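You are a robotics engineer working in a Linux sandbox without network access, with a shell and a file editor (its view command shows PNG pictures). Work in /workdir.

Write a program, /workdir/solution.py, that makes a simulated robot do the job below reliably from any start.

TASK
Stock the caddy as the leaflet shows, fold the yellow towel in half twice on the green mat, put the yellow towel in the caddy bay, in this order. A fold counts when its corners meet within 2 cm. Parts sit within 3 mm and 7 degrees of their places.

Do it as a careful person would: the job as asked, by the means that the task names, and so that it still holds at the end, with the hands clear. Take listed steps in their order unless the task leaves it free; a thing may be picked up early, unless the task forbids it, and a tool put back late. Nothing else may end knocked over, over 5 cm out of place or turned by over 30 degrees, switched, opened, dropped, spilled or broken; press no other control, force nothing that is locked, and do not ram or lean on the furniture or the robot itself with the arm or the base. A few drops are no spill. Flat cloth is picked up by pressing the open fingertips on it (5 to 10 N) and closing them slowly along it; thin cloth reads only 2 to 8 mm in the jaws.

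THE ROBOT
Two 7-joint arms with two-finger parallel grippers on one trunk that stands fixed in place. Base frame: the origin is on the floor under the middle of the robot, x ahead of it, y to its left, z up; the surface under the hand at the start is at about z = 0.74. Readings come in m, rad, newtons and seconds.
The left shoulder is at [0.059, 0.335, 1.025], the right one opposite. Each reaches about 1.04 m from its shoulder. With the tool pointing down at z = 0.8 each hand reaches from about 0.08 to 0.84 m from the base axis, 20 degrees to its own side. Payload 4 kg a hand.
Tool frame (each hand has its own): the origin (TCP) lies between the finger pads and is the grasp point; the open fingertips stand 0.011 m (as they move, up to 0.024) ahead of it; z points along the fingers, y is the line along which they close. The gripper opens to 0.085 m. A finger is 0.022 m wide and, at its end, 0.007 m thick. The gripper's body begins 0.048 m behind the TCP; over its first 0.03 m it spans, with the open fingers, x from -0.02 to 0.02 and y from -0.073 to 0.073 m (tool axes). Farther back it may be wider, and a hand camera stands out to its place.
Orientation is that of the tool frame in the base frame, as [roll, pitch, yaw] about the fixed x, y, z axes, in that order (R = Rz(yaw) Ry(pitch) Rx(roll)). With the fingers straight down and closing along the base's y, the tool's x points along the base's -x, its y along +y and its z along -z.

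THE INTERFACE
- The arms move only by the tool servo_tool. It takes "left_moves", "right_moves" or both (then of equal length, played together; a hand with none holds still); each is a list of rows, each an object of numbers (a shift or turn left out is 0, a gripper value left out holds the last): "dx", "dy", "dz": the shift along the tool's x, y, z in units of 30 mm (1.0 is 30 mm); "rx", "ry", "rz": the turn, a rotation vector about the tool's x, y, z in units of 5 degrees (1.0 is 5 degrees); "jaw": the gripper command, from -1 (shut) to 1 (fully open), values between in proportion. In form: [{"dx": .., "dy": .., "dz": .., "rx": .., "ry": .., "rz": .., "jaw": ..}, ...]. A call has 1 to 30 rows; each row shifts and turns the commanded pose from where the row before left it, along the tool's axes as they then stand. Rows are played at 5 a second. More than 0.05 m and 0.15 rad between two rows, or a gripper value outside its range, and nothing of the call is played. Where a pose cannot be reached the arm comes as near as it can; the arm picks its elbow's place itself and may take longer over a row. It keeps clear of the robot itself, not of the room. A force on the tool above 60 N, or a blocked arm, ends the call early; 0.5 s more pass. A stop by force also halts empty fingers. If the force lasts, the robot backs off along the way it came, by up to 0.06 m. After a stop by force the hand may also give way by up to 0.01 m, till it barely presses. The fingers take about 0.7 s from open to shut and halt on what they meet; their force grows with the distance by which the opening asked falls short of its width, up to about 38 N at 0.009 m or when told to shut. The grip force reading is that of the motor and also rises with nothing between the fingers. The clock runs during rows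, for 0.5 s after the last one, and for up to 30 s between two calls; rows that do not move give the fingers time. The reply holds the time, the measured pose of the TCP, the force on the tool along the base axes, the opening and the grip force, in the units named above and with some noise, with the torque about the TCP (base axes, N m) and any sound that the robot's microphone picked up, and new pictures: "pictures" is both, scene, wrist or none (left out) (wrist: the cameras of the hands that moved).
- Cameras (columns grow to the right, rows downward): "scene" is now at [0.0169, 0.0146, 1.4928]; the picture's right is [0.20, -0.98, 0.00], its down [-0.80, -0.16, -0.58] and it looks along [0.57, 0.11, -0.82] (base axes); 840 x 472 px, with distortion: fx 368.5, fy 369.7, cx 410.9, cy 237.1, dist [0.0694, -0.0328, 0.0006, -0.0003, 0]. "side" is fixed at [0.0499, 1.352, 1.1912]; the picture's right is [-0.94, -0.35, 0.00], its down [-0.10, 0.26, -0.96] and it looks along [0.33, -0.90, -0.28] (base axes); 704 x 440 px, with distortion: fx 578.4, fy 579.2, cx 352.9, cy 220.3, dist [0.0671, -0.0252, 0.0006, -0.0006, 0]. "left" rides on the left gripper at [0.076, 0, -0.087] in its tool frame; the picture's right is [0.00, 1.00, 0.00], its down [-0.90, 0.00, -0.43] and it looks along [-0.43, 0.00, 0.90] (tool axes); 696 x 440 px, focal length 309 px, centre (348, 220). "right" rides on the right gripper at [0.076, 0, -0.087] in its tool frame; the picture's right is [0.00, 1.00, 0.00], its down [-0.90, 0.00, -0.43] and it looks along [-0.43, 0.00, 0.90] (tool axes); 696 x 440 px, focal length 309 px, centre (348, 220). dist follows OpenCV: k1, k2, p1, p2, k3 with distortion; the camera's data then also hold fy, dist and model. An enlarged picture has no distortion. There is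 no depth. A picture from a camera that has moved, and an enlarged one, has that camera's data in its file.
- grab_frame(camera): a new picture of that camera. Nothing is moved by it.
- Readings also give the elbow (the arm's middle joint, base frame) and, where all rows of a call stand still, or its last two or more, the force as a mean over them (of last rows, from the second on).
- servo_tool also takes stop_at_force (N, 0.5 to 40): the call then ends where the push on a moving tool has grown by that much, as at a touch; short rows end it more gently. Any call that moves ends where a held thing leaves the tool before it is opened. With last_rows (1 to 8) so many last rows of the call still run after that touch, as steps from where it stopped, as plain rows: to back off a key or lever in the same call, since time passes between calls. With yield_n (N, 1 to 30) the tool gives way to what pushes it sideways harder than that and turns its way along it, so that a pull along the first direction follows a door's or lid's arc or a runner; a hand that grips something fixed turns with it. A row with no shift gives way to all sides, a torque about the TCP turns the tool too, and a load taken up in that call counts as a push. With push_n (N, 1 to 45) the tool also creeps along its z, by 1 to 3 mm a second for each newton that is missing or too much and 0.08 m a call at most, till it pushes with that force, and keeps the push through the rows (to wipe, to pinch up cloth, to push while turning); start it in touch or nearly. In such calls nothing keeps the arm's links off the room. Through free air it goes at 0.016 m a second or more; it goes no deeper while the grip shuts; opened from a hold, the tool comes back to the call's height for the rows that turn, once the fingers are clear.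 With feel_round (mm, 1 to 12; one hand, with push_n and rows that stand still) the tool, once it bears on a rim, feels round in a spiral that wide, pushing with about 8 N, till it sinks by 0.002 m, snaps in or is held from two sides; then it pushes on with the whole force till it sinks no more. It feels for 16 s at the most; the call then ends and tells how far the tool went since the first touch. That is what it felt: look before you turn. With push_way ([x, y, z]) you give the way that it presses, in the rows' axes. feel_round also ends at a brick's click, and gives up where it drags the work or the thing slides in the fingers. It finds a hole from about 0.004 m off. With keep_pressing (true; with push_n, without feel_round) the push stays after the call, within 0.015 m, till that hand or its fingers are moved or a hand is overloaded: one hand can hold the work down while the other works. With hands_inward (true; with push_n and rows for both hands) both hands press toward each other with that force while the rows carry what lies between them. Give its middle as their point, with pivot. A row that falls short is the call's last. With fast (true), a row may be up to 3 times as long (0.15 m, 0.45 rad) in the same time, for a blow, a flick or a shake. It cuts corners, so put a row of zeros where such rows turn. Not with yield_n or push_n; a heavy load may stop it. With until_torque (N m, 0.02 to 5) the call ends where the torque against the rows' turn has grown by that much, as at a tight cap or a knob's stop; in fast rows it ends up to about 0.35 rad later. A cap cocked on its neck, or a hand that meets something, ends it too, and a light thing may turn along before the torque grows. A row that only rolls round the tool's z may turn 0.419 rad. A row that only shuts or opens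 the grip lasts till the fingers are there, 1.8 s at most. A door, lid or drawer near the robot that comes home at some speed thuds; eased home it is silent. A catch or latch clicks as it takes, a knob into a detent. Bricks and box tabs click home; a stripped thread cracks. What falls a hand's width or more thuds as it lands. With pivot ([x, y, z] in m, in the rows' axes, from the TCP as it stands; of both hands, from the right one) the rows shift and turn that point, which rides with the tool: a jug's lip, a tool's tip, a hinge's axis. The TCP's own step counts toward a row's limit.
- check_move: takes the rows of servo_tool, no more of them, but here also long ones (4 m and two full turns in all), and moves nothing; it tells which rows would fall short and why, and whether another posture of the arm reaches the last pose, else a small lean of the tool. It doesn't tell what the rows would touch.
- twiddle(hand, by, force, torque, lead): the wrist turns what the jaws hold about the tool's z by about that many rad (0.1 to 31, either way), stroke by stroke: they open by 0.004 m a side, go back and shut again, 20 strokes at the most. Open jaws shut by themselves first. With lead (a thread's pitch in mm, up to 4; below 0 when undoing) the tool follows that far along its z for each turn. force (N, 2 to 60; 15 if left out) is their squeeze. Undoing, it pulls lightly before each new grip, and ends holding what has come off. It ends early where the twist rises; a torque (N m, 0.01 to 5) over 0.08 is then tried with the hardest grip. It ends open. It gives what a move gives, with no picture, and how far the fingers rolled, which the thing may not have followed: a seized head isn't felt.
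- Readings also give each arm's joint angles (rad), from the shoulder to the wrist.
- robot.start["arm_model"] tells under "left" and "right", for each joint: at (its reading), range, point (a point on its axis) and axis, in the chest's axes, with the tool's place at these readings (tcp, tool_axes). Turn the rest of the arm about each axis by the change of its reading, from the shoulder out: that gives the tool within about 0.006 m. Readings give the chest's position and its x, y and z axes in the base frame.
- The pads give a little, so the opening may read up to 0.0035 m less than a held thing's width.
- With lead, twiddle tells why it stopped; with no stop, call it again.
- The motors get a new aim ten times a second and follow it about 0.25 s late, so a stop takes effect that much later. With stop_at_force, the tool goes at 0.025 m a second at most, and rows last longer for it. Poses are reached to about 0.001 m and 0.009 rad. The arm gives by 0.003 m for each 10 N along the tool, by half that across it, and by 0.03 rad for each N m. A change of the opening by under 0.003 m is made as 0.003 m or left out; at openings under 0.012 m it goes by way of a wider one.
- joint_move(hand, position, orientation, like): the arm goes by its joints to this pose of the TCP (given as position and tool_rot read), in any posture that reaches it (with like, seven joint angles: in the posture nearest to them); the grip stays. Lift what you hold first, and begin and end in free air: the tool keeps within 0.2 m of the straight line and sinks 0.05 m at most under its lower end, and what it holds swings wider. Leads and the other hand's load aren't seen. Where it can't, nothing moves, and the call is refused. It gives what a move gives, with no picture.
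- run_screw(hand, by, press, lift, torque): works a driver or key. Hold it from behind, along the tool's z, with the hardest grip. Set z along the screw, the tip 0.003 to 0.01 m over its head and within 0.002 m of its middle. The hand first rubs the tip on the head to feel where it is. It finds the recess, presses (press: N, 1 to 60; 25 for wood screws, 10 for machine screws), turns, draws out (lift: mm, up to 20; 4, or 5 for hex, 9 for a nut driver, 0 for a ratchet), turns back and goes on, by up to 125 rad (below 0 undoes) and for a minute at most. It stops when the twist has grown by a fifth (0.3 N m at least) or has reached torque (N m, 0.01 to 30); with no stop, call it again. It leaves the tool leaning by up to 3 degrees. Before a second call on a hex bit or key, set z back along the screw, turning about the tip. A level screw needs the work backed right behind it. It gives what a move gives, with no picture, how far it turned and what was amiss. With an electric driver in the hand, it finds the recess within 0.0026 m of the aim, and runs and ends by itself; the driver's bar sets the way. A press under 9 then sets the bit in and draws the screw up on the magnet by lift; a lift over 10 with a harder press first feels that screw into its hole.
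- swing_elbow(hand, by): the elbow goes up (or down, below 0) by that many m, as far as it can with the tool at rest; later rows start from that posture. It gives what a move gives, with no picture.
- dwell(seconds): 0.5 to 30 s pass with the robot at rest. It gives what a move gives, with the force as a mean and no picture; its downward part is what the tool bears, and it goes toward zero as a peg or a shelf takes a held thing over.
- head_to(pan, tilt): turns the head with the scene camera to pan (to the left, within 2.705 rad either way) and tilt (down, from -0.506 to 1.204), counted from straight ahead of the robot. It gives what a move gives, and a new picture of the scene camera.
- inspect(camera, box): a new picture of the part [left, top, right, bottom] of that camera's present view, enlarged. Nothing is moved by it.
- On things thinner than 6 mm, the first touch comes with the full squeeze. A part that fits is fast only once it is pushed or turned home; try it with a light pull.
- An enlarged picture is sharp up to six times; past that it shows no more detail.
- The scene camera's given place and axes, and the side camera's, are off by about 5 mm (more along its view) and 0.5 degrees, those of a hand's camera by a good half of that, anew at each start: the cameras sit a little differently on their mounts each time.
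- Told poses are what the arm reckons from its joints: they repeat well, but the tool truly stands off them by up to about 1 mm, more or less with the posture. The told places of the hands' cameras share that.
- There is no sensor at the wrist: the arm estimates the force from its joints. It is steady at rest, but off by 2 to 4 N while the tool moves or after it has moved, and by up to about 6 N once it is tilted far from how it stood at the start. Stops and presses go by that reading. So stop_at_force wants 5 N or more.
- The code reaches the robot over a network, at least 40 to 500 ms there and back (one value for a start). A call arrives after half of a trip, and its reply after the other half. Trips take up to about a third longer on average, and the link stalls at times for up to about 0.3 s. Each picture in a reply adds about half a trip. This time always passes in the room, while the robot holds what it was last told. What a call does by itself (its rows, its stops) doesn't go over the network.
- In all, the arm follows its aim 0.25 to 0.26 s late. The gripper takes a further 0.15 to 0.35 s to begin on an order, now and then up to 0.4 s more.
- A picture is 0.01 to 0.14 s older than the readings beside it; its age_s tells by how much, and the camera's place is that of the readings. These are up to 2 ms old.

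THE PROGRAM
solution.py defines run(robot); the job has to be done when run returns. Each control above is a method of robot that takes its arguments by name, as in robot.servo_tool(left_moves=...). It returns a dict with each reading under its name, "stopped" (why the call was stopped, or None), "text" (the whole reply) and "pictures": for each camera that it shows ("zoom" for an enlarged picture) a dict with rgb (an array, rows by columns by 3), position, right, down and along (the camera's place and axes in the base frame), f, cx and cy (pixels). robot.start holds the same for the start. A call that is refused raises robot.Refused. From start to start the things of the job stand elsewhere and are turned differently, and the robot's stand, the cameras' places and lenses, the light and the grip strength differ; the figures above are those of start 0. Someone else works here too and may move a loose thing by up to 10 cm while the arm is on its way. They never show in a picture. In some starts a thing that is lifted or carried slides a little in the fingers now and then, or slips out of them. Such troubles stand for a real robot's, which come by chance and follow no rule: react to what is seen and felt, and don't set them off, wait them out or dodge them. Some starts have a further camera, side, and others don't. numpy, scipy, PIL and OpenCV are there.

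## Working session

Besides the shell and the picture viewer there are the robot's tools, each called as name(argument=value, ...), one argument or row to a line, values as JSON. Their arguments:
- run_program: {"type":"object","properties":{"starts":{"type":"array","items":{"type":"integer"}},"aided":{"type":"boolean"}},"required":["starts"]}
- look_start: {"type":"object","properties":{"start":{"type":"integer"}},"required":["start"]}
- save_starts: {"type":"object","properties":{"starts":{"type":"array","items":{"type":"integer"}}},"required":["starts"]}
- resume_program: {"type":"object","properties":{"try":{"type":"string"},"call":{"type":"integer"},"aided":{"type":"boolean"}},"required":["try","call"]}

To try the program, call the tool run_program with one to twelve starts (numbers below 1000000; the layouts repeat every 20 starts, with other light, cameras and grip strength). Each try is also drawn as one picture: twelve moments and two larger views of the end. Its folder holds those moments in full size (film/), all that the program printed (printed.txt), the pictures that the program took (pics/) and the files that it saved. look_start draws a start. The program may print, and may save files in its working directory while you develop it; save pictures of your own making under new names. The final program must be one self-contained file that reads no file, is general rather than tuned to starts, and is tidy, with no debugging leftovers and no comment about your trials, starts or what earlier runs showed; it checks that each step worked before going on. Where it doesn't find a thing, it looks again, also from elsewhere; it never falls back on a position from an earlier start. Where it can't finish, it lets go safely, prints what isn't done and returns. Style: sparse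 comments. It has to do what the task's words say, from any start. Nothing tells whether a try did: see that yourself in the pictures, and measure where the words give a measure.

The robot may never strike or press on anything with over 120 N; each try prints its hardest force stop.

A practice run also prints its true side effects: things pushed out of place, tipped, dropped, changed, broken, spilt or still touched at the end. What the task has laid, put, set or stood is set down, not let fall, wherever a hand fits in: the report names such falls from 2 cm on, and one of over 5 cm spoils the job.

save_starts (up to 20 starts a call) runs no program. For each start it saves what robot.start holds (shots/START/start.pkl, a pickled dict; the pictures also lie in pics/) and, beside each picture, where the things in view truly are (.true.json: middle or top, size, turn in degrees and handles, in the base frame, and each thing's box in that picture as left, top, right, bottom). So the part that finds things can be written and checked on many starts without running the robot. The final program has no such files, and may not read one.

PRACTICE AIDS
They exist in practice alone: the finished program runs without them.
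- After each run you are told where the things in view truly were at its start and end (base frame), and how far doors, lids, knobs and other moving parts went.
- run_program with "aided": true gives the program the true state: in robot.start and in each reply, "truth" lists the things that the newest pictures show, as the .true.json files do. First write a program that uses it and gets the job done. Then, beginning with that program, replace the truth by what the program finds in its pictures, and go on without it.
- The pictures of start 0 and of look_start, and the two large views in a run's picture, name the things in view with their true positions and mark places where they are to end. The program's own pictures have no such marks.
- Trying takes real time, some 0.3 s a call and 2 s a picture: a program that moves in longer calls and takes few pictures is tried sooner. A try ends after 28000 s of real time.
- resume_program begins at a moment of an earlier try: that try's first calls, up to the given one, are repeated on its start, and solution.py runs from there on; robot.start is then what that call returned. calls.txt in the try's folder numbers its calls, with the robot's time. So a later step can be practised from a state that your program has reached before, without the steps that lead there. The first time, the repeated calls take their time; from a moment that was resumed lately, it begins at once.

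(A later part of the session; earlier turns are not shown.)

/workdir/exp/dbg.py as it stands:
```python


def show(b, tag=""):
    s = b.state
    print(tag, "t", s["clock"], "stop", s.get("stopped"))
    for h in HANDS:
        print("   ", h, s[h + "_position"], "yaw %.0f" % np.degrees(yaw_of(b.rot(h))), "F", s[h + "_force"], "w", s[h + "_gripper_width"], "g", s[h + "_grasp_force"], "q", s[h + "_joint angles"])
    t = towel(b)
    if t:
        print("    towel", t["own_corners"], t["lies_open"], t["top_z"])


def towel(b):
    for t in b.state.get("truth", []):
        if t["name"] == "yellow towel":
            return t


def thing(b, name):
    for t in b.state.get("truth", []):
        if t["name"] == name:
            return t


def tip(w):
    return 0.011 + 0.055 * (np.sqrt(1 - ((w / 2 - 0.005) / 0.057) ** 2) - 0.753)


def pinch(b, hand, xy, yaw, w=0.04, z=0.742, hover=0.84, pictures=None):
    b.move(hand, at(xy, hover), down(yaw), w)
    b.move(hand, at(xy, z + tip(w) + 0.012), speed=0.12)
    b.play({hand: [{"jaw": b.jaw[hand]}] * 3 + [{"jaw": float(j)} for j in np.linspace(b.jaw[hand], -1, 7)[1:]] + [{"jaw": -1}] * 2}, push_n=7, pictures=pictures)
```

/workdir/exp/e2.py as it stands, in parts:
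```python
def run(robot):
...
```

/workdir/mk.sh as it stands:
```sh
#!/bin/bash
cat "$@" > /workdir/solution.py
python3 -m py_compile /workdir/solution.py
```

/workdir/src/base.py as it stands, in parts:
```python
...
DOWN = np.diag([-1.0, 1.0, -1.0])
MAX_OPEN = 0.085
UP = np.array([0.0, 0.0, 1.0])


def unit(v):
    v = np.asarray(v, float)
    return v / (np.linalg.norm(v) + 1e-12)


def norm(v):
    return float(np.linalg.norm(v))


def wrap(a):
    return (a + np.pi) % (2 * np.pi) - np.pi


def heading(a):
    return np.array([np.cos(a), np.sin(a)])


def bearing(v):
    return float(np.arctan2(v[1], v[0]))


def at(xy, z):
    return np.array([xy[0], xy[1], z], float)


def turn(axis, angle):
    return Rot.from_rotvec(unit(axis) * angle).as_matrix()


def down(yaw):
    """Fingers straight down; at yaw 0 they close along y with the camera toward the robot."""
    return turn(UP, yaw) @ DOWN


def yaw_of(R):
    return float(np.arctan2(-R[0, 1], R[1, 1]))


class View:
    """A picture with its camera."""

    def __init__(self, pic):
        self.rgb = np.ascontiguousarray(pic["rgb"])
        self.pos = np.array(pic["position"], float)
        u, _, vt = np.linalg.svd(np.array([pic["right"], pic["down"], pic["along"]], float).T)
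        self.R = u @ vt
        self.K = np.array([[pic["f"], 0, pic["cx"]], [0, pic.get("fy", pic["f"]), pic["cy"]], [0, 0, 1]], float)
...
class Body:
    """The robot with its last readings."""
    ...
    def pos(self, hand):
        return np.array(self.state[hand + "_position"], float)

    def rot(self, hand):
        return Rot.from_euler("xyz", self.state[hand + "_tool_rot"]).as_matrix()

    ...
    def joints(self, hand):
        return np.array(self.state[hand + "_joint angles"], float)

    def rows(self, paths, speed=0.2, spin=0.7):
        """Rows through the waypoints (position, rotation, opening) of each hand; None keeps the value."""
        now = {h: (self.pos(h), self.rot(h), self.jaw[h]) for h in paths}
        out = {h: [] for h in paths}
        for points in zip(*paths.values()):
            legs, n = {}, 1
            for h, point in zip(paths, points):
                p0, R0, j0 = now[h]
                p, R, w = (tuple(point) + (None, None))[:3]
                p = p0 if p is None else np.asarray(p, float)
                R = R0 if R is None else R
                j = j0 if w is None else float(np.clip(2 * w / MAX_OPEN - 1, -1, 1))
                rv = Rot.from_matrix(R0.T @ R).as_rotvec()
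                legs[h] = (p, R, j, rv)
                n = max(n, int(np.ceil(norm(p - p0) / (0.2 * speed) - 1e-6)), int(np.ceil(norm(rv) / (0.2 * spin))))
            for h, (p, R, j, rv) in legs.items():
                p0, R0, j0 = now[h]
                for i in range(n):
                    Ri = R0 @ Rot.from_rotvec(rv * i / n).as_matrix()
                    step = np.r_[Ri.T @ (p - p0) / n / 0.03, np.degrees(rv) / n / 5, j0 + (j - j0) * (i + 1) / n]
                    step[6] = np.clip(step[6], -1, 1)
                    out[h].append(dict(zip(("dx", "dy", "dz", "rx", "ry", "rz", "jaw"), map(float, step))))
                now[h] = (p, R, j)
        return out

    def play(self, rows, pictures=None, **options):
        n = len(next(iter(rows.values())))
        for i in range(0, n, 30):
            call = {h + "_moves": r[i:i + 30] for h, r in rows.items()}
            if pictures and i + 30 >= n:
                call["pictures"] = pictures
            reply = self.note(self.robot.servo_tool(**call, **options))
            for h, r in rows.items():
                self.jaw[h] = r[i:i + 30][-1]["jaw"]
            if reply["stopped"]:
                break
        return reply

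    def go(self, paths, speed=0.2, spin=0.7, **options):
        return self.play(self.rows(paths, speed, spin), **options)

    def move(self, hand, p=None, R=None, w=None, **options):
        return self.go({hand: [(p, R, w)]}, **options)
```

run_program(
  starts=[5,0,3],
  aided=true,
)

```text
start 5: the program ran to its end; ended at 31 s after 9 calls; force stops 0; side effects: none; picture: runs/004_start5/film.png
truly, at the start (base frame, m): mix oil bottle middle [0.64, -0.379, 0.789], turned -80.0 degrees; mix oil bottle middle [0.653, -0.511, 0.789], turned 44.0 degrees; fuel stabilizer bottle middle [0.559, -0.399, 0.796], turned 6.0 degrees; grease jar middle [0.352, -0.54, 0.769], turned -150.0 degrees; plug socket middle [0.421, -0.457, 0.771], turned 124.0 degrees; long spark plug middle [0.36, -0.382, 0.787], turned 0.0 degrees; long spark plug middle [0.36, -0.43, 0.787], turned 0.0 degrees; tire gauge middle [0.36, -0.478, 0.808], turned 0.0 degrees; yellow towel middle [0.468, 0.172, 0.764], its own corners [[0.45, 0.198, 0.743], [0.419, 0.077, 0.778], [0.403, 0.109, 0.769], [0.565, 0.206, 0.743]], 26% lying open; green mat top [0.5, 0.135, 0.742], turned -90.0 degrees; caddy bay top [0.419, -0.21, 0.744], turned -90.0 degrees; tractor caddy middle [0.475, -0.21, 0.757], turned -90.0 degrees
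truly, at the end (base frame, m): mix oil bottle middle [0.64, -0.379, 0.789], turned -80.0 degrees; mix oil bottle middle [0.653, -0.511, 0.789], turned 44.0 degrees; fuel stabilizer bottle middle [0.559, -0.399, 0.796], turned 6.0 degrees; grease jar middle [0.352, -0.54, 0.769], turned -150.0 degrees; plug socket middle [0.421, -0.457, 0.771], turned 124.0 degrees; long spark plug middle [0.36, -0.382, 0.787], turned 0.0 degrees; long spark plug middle [0.36, -0.43, 0.787], turned 0.0 degrees; tire gauge middle [0.36, -0.478, 0.808], turned 0.0 degrees; yellow towel middle [0.475, 0.339, 0.757], its own corners [[0.514, 0.214, 0.746], [0.483, 0.405, 0.796], [0.451, 0.421, 0.775], [0.579, 0.283, 0.746]], 26% lying open; green mat top [0.5, 0.135, 0.742], turned -90.0 degrees; caddy bay top [0.419, -0.21, 0.744], turned -90.0 degrees; tractor caddy middle [0.475, -0.21, 0.757], turned -90.0 degrees
shut t 15.4 stop None
    left [0.4235, 0.0908, 0.7685] yaw 63 F [-3.7, 2.0, 7.0] w 0.0067 g 7.7 q [0.48, 0.714, -0.138, 1.876, 0.154, 0.572, 1.33]
    right [0.4706, -0.4491, 1.0812] yaw 0 F [1.6, 1.5, 0.9] w 0.0853 g 0.0 q [0.496, 0.436, 1.213, 1.445, -0.408, 1.536, -2.44]
    towel [[0.45, 0.199, 0.743], [0.413, 0.072, 0.764], [0.425, 0.109, 0.756], [0.565, 0.206, 0.743]] 0.25 0.796
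up t 19.4 stop None
    left [0.497, 0.1385, 1.2172] yaw 101 F [-0.5, -0.1, -1.1] w 0.0041 g 37.8 q [0.405, 0.452, -0.003, 0.714, -0.005, 1.962, 0.963]
    right [0.4708, -0.4491, 1.0812] yaw 0 F [0.9, 0.7, 0.0] w 0.0853 g 0.0 q [0.496, 0.436, 1.213, 1.445, -0.408, 1.536, -2.44]
    towel [[0.53, 0.169, 0.993], [0.499, 0.12, 1.212], [0.488, 0.152, 1.204], [0.533, 0.134, 0.986]] 0.09 1.233
laid t 25.5 stop None
    left [0.5001, 0.3865, 0.7997] yaw 101 F [1.0, 0.6, -0.3] w 0.0041 g 38.1 q [-0.129, 0.644, 0.014, 1.857, -0.033, 0.632, 1.541]
    right [0.4707, -0.4494, 1.0811] yaw 0 F [1.2, -0.3, 0.6] w 0.0853 g 0.0 q [0.494, 0.436, 1.213, 1.445, -0.408, 1.536, -2.44]
    towel [[0.514, 0.214, 0.746], [0.502, 0.367, 0.794], [0.492, 0.398, 0.787], [0.555, 0.251, 0.776]] 0.23 0.816
end t 30.5 stop None
    left [0.5015, 0.034, 1.0487] yaw 102 F [1.2, 1.1, -1.2] w 0.0853 g 0.0 q [0.553, 0.538, -0.068, 1.126, 0.037, 1.468, 0.754]
    right [0.4707, -0.4493, 1.0812] yaw 0 F [0.7, 2.1, -0.4] w 0.0853 g 0.0 q [0.496, 0.436, 1.213, 1.445, -0.407, 1.534, -2.44]
    towel [[0.514, 0.214, 0.746], [0.483, 0.405, 0.796], [0.451, 0.421, 0.775], [0.579, 0.283, 0.746]] 0.26 0.796
119.47693634033203

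start 0: the program ran to its end; ended at 30 s after 9 calls; force stops 0; side effects: none; picture: runs/004_start0/film.png
truly, at the start (base frame, m): mix oil bottle middle [0.643, -0.261, 0.789], turned -168.0 degrees; mix oil bottle middle [0.756, -0.239, 0.789], turned 22.0 degrees; fuel stabilizer bottle middle [0.402, -0.228, 0.796], turned 96.0 degrees; grease jar middle [0.553, -0.246, 0.769], turned -61.0 degrees; plug socket middle [0.409, -0.165, 0.771], turned -177.0 degrees; long spark plug middle [0.46, -0.182, 0.787], turned 0.0 degrees; long spark plug middle [0.46, -0.23, 0.787], turned 0.0 degrees; tire gauge middle [0.46, -0.278, 0.808], turned 0.0 degrees; yellow towel middle [0.635, 0.331, 0.764], its own corners [[0.618, 0.339, 0.743], [0.616, 0.234, 0.75], [0.602, 0.24, 0.759], [0.692, 0.39, 0.743]], 24% lying open; green mat top [0.6, 0.335, 0.742], turned -90.0 degrees; caddy bay top [0.519, -0.01, 0.744], turned -90.0 degrees; tractor caddy middle [0.575, -0.01, 0.757], turned -90.0 degrees
truly, at the end (base frame, m): mix oil bottle middle [0.643, -0.261, 0.789], turned -168.0 degrees; mix oil bottle middle [0.756, -0.239, 0.789], turned 22.0 degrees; fuel stabilizer bottle middle [0.402, -0.228, 0.796], turned 96.0 degrees; grease jar middle [0.553, -0.246, 0.769], turned -61.0 degrees; plug socket middle [0.409, -0.165, 0.771], turned -177.0 degrees; long spark plug middle [0.46, -0.182, 0.787], turned 0.0 degrees; long spark plug middle [0.46, -0.23, 0.787], turned 0.0 degrees; tire gauge middle [0.46, -0.278, 0.808], turned 0.0 degrees; yellow towel middle [0.594, 0.573, 0.757], its own corners [[0.576, 0.462, 0.745], [0.591, 0.563, 0.783], [0.572, 0.597, 0.792], [0.662, 0.446, 0.743]], 29% lying open; green mat top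 [0.6, 0.335, 0.742], turned -90.0 degrees; caddy bay top [0.519, -0.01, 0.744], turned -90.0 degrees; tractor caddy middle [0.575, -0.01, 0.757], turned -90.0 degrees
shut t 13.9 stop None
    left [0.6226, 0.2473, 0.7716] yaw 79 F [3.6, 1.1, 8.4] w 0.0061 g 20.2 q [0.03, 0.913, -0.213, 1.384, 0.227, 0.859, 1.463]
    right [0.5144, -0.1754, 0.9924] yaw -0 F [0.2, 1.3, 1.4] w 0.0853 g 0.1 q [-0.141, 0.567, -0.78, 1.433, 0.403, 1.306, 2.475]
    towel [[0.619, 0.339, 0.743], [0.613, 0.233, 0.743], [0.619, 0.237, 0.757], [0.692, 0.39, 0.743]] 0.22 0.794
up t 18.0 stop None
    left [0.6008, 0.3328, 1.1877] yaw 100 F [-0.3, 0.8, -0.3] w 0.0035 g 37.7 q [-0.01, 0.675, -0.01, 0.419, 0.007, 2.053, 1.398]
    right [0.5145, -0.1753, 0.9924] yaw -0 F [0.4, 0.8, 1.2] w 0.0853 g 0.1 q [-0.14, 0.567, -0.78, 1.433, 0.403, 1.306, 2.473]
    towel [[0.608, 0.344, 1.001], [0.605, 0.313, 1.165], [0.602, 0.322, 1.174], [0.643, 0.373, 0.963]] 0.12 1.195
laid t 24.5 stop None
    left [0.5988, 0.5834, 0.7993] yaw 101 F [-0.7, -1.0, 0.6] w 0.0035 g 37.6 q [-0.508, 0.925, -0.131, 1.227, 0.12, 1.002, 1.751]
    right [0.5145, -0.1754, 0.9924] yaw -0 F [0.8, 1.2, 1.8] w 0.0853 g 0.0 q [-0.141, 0.567, -0.78, 1.433, 0.403, 1.306, 2.475]
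    towel [[0.576, 0.462, 0.745], [0.603, 0.564, 0.777], [0.6, 0.572, 0.785], [0.662, 0.446, 0.743]] 0.29 0.807
end t 29.6 stop None
    left [0.5988, 0.2337, 1.0502] yaw 101 F [-0.1, 0.8, -0.8] w 0.0853 g 0.2 q [0.091, 0.604, -0.175, 1.012, 0.099, 1.539, 1.148]
    right [0.5145, -0.1753, 0.9924] yaw -0 F [0.0, 1.6, 2.6] w 0.0853 g 0.1 q [-0.14, 0.567, -0.78, 1.433, 0.403, 1.306, 2.473]
    towel [[0.576, 0.462, 0.745], [0.591, 0.563, 0.783], [0.572, 0.597, 0.792], [0.662, 0.446, 0.743]] 0.29 0.807
95.98437356948853

start 3: the program ran to its end; ended at 31 s after 9 calls; force stops 0; side effects: none; picture: runs/004_start3/film.png
truly, at the start (base frame, m): mix oil bottle middle [0.481, -0.371, 0.789], turned 1.0 degrees; mix oil bottle middle [0.593, -0.341, 0.789], turned -35.0 degrees; fuel stabilizer bottle middle [0.368, -0.379, 0.796], turned -148.0 degrees; grease jar middle [0.669, -0.241, 0.769], turned -125.0 degrees; plug socket middle [0.524, -0.264, 0.771], turned 54.0 degrees; long spark plug middle [0.36, -0.232, 0.787], turned 0.0 degrees; long spark plug middle [0.36, -0.28, 0.787], turned 0.0 degrees; tire gauge middle [0.36, -0.328, 0.808], turned 0.0 degrees; yellow towel middle [0.514, 0.246, 0.762], its own corners [[0.49, 0.266, 0.743], [0.498, 0.161, 0.782], [0.457, 0.155, 0.785], [0.597, 0.281, 0.743]], 25% lying open; green mat top [0.5, 0.285, 0.742], turned -90.0 degrees; caddy bay top [0.419, -0.06, 0.744], turned -90.0 degrees; tractor caddy middle [0.475, -0.06, 0.757], turned -90.0 degrees
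truly, at the end (base frame, m): mix oil bottle middle [0.481, -0.371, 0.789], turned 1.0 degrees; mix oil bottle middle [0.593, -0.341, 0.789], turned -35.0 degrees; fuel stabilizer bottle middle [0.368, -0.379, 0.796], turned -148.0 degrees; grease jar middle [0.669, -0.241, 0.769], turned -125.0 degrees; plug socket middle [0.524, -0.264, 0.771], turned 54.0 degrees; long spark plug middle [0.36, -0.232, 0.787], turned 0.0 degrees; long spark plug middle [0.36, -0.28, 0.787], turned 0.0 degrees; tire gauge middle [0.36, -0.328, 0.808], turned 0.0 degrees; yellow towel middle [0.499, 0.492, 0.757], its own corners [[0.479, 0.38, 0.743], [0.53, 0.551, 0.776], [0.526, 0.619, 0.744], [0.506, 0.37, 0.747]], 25% lying open; green mat top [0.5, 0.285, 0.742], turned -90.0 degrees; caddy bay top [0.419, -0.06, 0.744], turned -90.0 degrees; tractor caddy middle [0.475, -0.06, 0.757], turned -90.0 degrees
shut t 16.1 stop None
    left [0.4684, 0.1656, 0.7688] yaw 58 F [2.4, -3.4, 7.4] w 0.0065 g 5.2 q [0.298, 0.709, -0.117, 1.888, 0.145, 0.539, 1.625]
    right [0.417, -0.1938, 1.0722] yaw -0 F [0.8, 0.3, 0.3] w 0.0852 g 0.1 q [-0.415, 0.325, -1.056, 1.557, 0.284, 1.424, 2.482]
    towel [[0.49, 0.266, 0.743], [0.489, 0.164, 0.748], [0.459, 0.154, 0.763], [0.597, 0.281, 0.743]] 0.24 0.791
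up t 20.1 stop None
    left [0.4996, 0.2859, 1.2168] yaw 102 F [0.6, 0.4, -1.4] w 0.0024 g 40.4 q [0.129, 0.36, 0.054, 0.862, -0.016, 1.929, 1.285]
    right [0.417, -0.1937, 1.0722] yaw -0 F [0.7, 0.1, -0.1] w 0.0852 g 0.1 q [-0.415, 0.325, -1.056, 1.557, 0.284, 1.424, 2.482]
    towel [[0.506, 0.269, 1.003], [0.51, 0.282, 1.187], [0.502, 0.275, 1.217], [0.538, 0.279, 0.973]] 0.11 1.224
laid t 26.1 stop None
    left [0.5006, 0.5343, 0.7994] yaw 102 F [-0.4, -0.9, 1.1] w 0.0024 g 41.0 q [-0.386, 0.716, 0.072, 1.693, -0.059, 0.738, 1.854]
    right [0.417, -0.1936, 1.0722] yaw -0 F [1.5, -0.1, -0.1] w 0.0852 g 0.1 q [-0.415, 0.325, -1.056, 1.557, 0.284, 1.424, 2.482]
    towel [[0.48, 0.378, 0.743], [0.511, 0.524, 0.783], [0.503, 0.523, 0.799], [0.512, 0.368, 0.749]] 0.21 0.807
end t 30.6 stop None
    left [0.501, 0.1847, 1.0496] yaw 102 F [1.5, 1.5, -1.3] w 0.0852 g 0.0 q [0.314, 0.386, -0.009, 1.365, 0.01, 1.401, 1.044]
    right [0.4171, -0.1937, 1.0722] yaw -0 F [1.3, -0.3, 0.5] w 0.0852 g 0.0 q [-0.415, 0.325, -1.056, 1.557, 0.284, 1.424, 2.482]
    towel [[0.479, 0.38, 0.743], [0.53, 0.551, 0.776], [0.526, 0.619, 0.744], [0.506, 0.37, 0.747]] 0.25 0.797
106.04161930084229
```

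```bash
cd /workdir; ls runs
```

```text
002_start5
003_start5
004_start0
004_start3
004_start5
```

```bash
cd /workdir; cat > mont.py <<'EOF'
import sys, glob, cv2, numpy as np, os
# usage: mont.py run[,run] cols width pattern...
cols=int(sys.argv[2]); W=int(sys.argv[3]); H=int(W*float(os.environ.get('AR',0.6)))
fs=[]
for r in sys.argv[1].split(','):
  for d in ([r] if os.path.isdir(r) else [f'runs/{r}'] if os.path.isdir(f'runs/{r}') else sorted(glob.glob(f'runs/{r}*'))):
    for p in sys.argv[4:]:
        fs+=sorted(glob.glob(f'{d}/pics/{p}*.png')) or sorted(glob.glob(f'{d}/{p}*.png')) or sorted(glob.glob(f'{d}/{p}*.jpg'))
ims=[]
for f in fs:
    im=cv2.imread(f); s=min(W/im.shape[1],H/im.shape[0])
    im=cv2.resize(im,None,fx=s,fy=s,interpolation=cv2.INTER_AREA if s<1 else cv2.INTER_CUBIC)
    c=np.zeros((H,W,3),np.uint8); c[:min(H,im.shape[0]),:min(W,im.shape[1])]=im[:H,:W]
    n=f.split('/')[1].split('start')[-1]+':'+os.path.basename(f)[:-4]
    cv2.putText(c,n,(4,14),0,0.45,(0,0,0),3); cv2.putText(c,n,(4,14),0,0.45,(255,255,255),1)
    ims.append(c)
while len(ims)%cols: ims.append(np.zeros((H,W,3),np.uint8))
cv2.imwrite(os.environ.get('OUT','tmp/m.png'),np.vstack([np.hstack(ims[i:i+cols]) for i in range(0,len(ims),cols)]))
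print(len(fs))
EOF
python3 mont.py 004 4 480 005_left 006 007_side 008_scene 009_left 008_left 009_scene
```

```text
9
```

View /workdir/tmp/m.png

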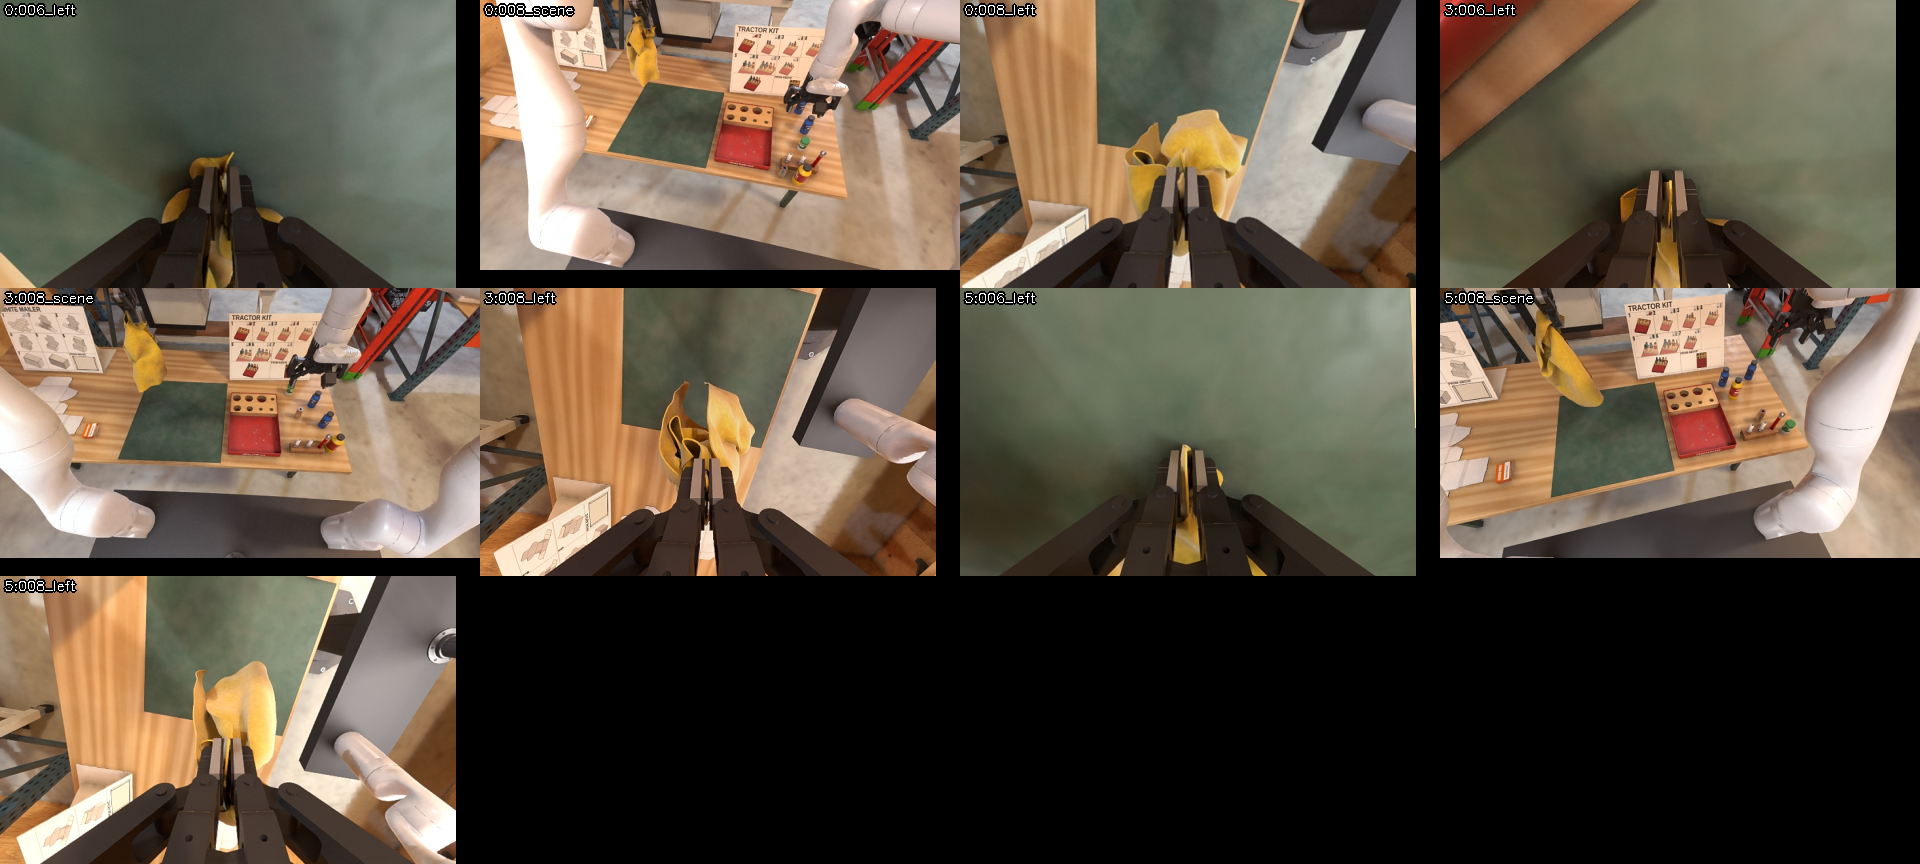

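```bash
cd /workdir; ls runs/004_start5/pics | grep png | tr '\n' ' '; cat runs/004_start5/calls.txt; python3 mont.py 004 3 600 009_side 011_left 012_left
```

```text
000_left.png 000_right.png 000_scene.png 000_side.png 006_left.png 008_left.png 008_scene.png 009_side.png 010_left.png 010_scene.png 011_left.png 011_scene.png 1 2.4 s servo_tool
2 3.9 s servo_tool
3 4.9 s servo_tool
4 6.2 s servo_tool
5 15.4 s servo_tool
6 19.4 s servo_tool
7 19.7 s grab_frame
8 25.5 s servo_tool
9 30.5 s servo_tool
6
```

View /workdir/tmp/m.png

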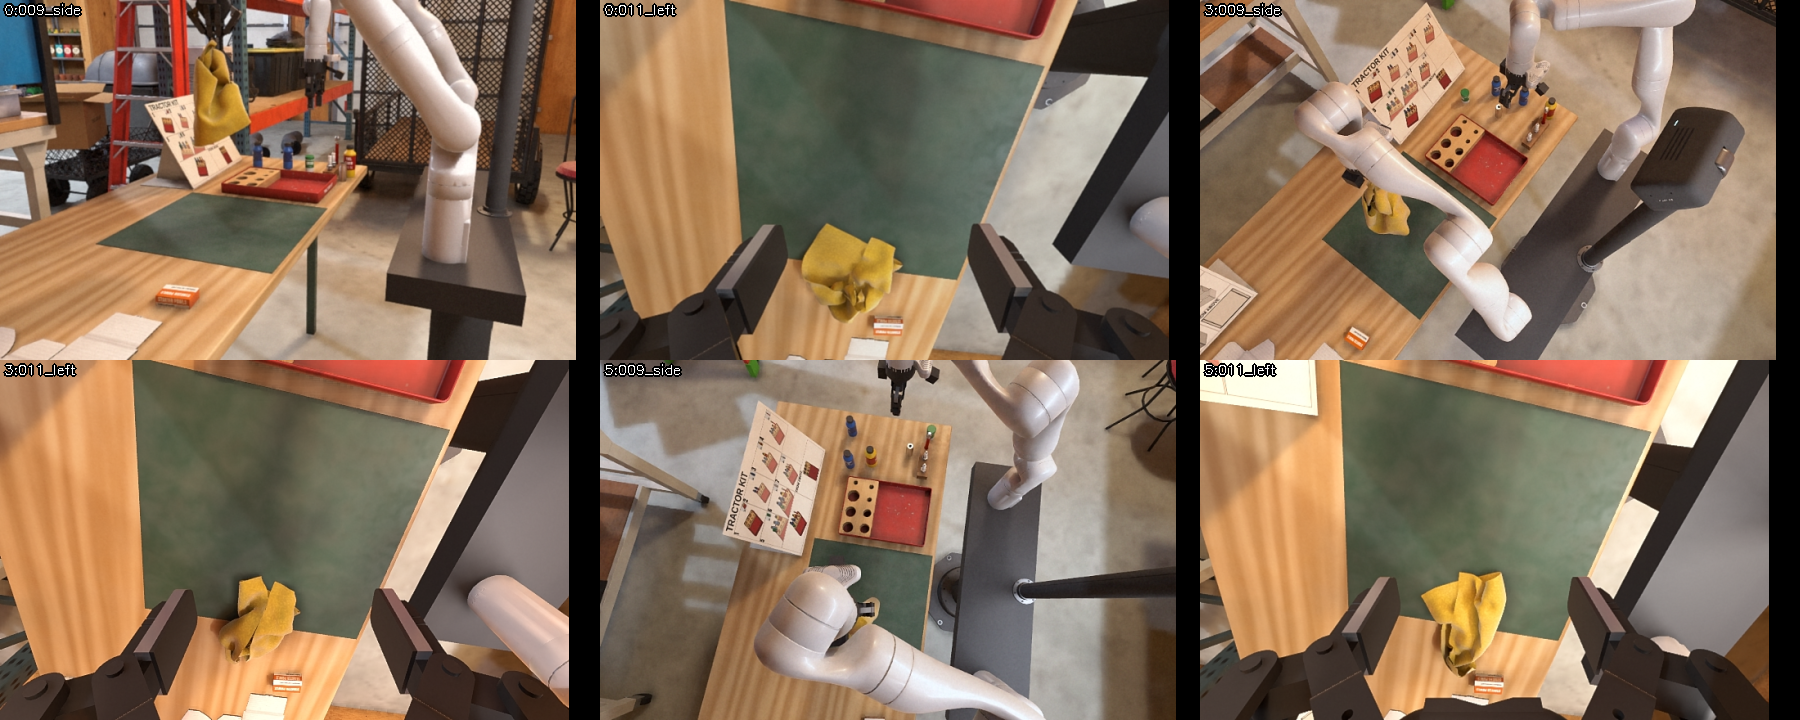

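```bash
cd /workdir; python3 - <<'EOF'
import re
s=open('src/base.py').read()
s=s.replace('''UP = np.array([0.0, 0.0, 1.0])
''','''UP = np.array([0.0, 0.0, 1.0])
SHOULDER = {"left": np.array([0.059, 0.335, 1.025]), "right": np.array([0.059, -0.335, 1.025])}
UPPER_ARM, FOREARM, WRIST_TO_TCP = 0.421, 0.314, 0.31
''')
a=s.index('def down(yaw)'); e=s.index('class View')
s=s[:a]+'''def down(yaw, lean=(0.0, 0.0)):
    """Fingers down, leaning toward the level vector lean by its length; at yaw 0 the camera faces away from the robot."""
    return Rot.from_rotvec([lean[1], -lean[0], 0.0]).as_matrix() @ turn(UP, yaw) @ DOWN


def yaw_lean(R):
    lean = unit(R[:2, 2]) * np.arccos(np.clip(-R[2, 2], -1, 1))
    upright = Rot.from_rotvec([lean[1], -lean[0], 0.0]).as_matrix().T @ R
    return float(np.arctan2(-upright[0, 1], upright[1, 1])), lean


def outward(hand, p):
    return bearing(np.asarray(p)[:2] - SHOULDER[hand][:2])


def in_reach(hand, p, R, margin=0.03):
    v = p - WRIST_TO_TCP * R[:, 2] - SHOULDER[hand]
    d = norm(v)
    if not 0.27 < d < UPPER_ARM + FOREARM - margin:
        return False
    slope = np.arcsin(v[2] / d) - np.arccos((d * d + FOREARM ** 2 - UPPER_ARM ** 2) / (2 * d * FOREARM))
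    forearm = np.r_[unit(v[:2]) * np.cos(slope), np.sin(slope)]
    return forearm @ R[:, 2] > np.cos(1.9)


def reaching(hand, p, yaw, way=None):
    """The most upright orientation with this yaw in which the hand reaches p."""
    way = heading(outward(hand, p)) if way is None else way
    for lean in np.arange(0, 1.3, 0.04):
        if in_reach(hand, p, down(yaw, lean * way)):
            break
    return down(yaw, lean * way)


'''+s[e:]
s=s.replace("at yaw 0 the camera faces away from the robot","at yaw 0 the camera is on the robot's side")
a=s.index('    def rows('); e=s.index('    def play(')
s=s[:a]+'''    def rows(self, paths, speed=0.2, spin=0.7):
        """Rows through each hand's waypoints (position, orientation, opening); None keeps a value.

        The yaw is unwrapped so that the last joint never has to pass its stop.
        """
        now = {}
        for h in paths:
            yaw, lean = yaw_lean(self.rot(h))
            by_joint = np.pi - self.joints(h)[6] + outward(h, self.pos(h))
            now[h] = np.r_[self.pos(h), by_joint + wrap(yaw - by_joint), lean, self.jaw[h]]
        out = {h: [] for h in paths}
        for points in zip(*paths.values()):
            goal, n = {}, 1.0
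            for h, point in zip(paths, points):
                p, R, w = (tuple(point) + (None, None))[:3]
                g = goal[h] = now[h].copy()
                if p is not None:
                    g[:3] = p
                if R is not None:
                    yaw, g[4:6] = yaw_lean(R)
                    g[3] = outward(h, g) + (yaw - outward(h, g)) % (2 * np.pi)
                if w is not None:
                    g[6] = np.clip(2 * w / MAX_OPEN - 1, -1, 1)
                d = g - now[h]
                n = max(n, 5 * norm(d[:3]) / speed, 5 * (abs(d[3]) + norm(d[4:6])) / spin)
            for h in paths:
                line = np.linspace(now[h], goal[h], int(np.ceil(n - 1e-6)) + 1)
                for a, b in zip(line, line[1:]):
                    Ra, Rb = down(a[3], a[4:6]), down(b[3], b[4:6])
                    step = np.r_[Ra.T @ (b - a)[:3] / 0.03, Rot.from_matrix(Ra.T @ Rb).as_rotvec(degrees=True) / 5, b[6]]
                    out[h].append(dict(zip(("dx", "dy", "dz", "rx", "ry", "rz", "jaw"), map(float, step))))
            now = goal
        return out

'''+s[e:]
open('src/base.py','w').write(s)
s=open('exp/dbg.py').read()
s=s.replace("np.degrees(yaw_of(b.rot(h)))","np.degrees(yaw_lean(b.rot(h))[0])")
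a=s.index('def pinch(')
s=s[:a]+'''def pinch(b, hand, xy, yaw, w=0.04, z=0.742, hover=0.84, pictures=None):
    o = outward(hand, xy)
    yaw = o + np.pi + (yaw - o + np.pi / 2) % np.pi - np.pi / 2
    R = reaching(hand, at(xy, hover), yaw, -heading(yaw))
    g = at(xy, z)
    b.go({hand: [(g - R[:, 2] * (hover - z), R, w), (g - R[:, 2] * (tip(w) + 0.008),)]})
    b.play({hand: [{"jaw": b.jaw[hand]}] * 2 + [{"jaw": float(j)} for j in np.linspace(b.jaw[hand], -1, 4)[1:]]}, push_n=7, pictures=pictures)


def survey(b, mat, hand="left"):
    o = outward(hand, mat)
    p = at(mat[:2] - 0.12 * heading(o), 1.12)
    return b.move(hand, p, down(o + np.pi, 0.42 * heading(o)), 0.085, pictures="wrist")
'''
open('exp/dbg.py','w').write(s)
EOF
cat > exp/e3.py <<'EOF'


def hang_lay(b, mat, k, d, side):
    pinch(b, "left", k[:2] - 0.015 * d, bearing(d), 0.04)
    show(b, "shut")
    p = at(mat[:2] - [0, side * 0.17], 1.2)
    o = outward("left", p)
    b.go({"left": [(b.pos("left") + [0, 0, 0.1],), (p, reaching("left", p, o + np.pi))]}, pictures="both")
    show(b, "up")
    e = at(mat[:2] + [0, side * 0.2], 0.775)
    o = outward("left", e)
    b.go({"left": [(e, reaching("left", e, o + np.pi))]}, speed=0.2)
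    b.go({"left": [(None, None, 0.05), (None, None, 0.05), (None, None, 0.05), (e + [0, 0, 0.1],)]})
    survey(b, mat)
    show(b, "laid")


def run(robot):
    b = Body(robot)
    t0 = time.time()
    t = towel(b)
    c = np.array(t["centre"])
    mat = np.array([0.025, 0.345, 0]) + thing(b, "tractor caddy")["centre"]
    survey(b, mat)
    k = np.array(t["own_corners"][3])
    hang_lay(b, mat, k, unit((k - c)[:2]), 1)
    t = towel(b)
    k = np.array(min(t["own_corners"], key=lambda q: q[1]))
    hang_lay(b, mat, k, unit((k - t["centre"])[:2]), -1)
    print(time.time() - t0)
EOF
./mk.sh src/base.py exp/dbg.py exp/e3.py; python3 -c "
import json,numpy as np
for s in range(20):
    t=[t for t in json.load(open(f'shots/{s}/pics/000_scene.true.json'))['things'] if t['name']=='yellow towel'][0]
    print(s,np.round((np.array(t['own_corners'])-[*t['centre'][:2],0.742])*1000).astype(int).tolist())
"
```

```text
0 [[-17, 8, 1], [-19, -97, 8], [-33, -91, 17], [57, 59, 1]]
1 [[-18, 13, 1], [-37, -94, 22], [-70, -70, 31], [73, 55, 1]]
2 [[-22, 19, 1], [-47, -82, 15], [-66, -68, 20], [69, 52, 1]]
3 [[-24, 20, 1], [-16, -85, 40], [-57, -91, 43], [83, 35, 1]]
4 [[-24, 17, 1], [-37, -84, 5], [-43, -76, 27], [60, 68, 1]]
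5 [[-18, 26, 1], [-49, -95, 36], [-65, -63, 27], [97, 34, 1]]
6 [[-30, 19, 1], [-21, -103, 35], [-66, -40, 37], [86, 57, 1]]
7 [[4, 14, 1], [-76, -51, 4], [-74, -67, 15], [133, 36, 2]]
8 [[-24, 18, 1], [-49, -97, 26], [-61, -56, 31], [86, 49, 1]]
9 [[-17, 13, 1], [-42, -97, 33], [-45, -101, 40], [94, 59, 1]]
10 [[-13, 4, 1], [10, -98, 39], [-48, -69, 8], [56, 37, 1]]
11 [[-11, 24, 1], [-84, -57, 12], [-62, -67, 33], [118, 50, 1]]
12 [[-24, 19, 1], [-43, -99, 37], [-40, -107, 35], [111, 38, 0]]
13 [[-23, 0, 1], [17, -108, 22], [-66, -51, 19], [58, 54, 2]]
14 [[0, 10, 1], [-79, -58, 3], [-55, -93, 16], [122, 37, 1]]
15 [[-20, 7, 1], [-45, -85, 14], [-44, -92, 11], [89, 45, 1]]
16 [[-25, 21, 1], [-24, -89, 39], [-60, -37, 42], [68, 45, 1]]
17 [[-27, 16, 1], [-34, -93, 40], [-37, -92, 32], [66, 57, 1]]
18 [[-22, 15, 1], [10, -96, 39], [-28, -87, 18], [64, 41, 1]]
19 [[-13, 15, 1], [-80, -57, 10], [-57, -73, 40], [111, 28, 1]]
```

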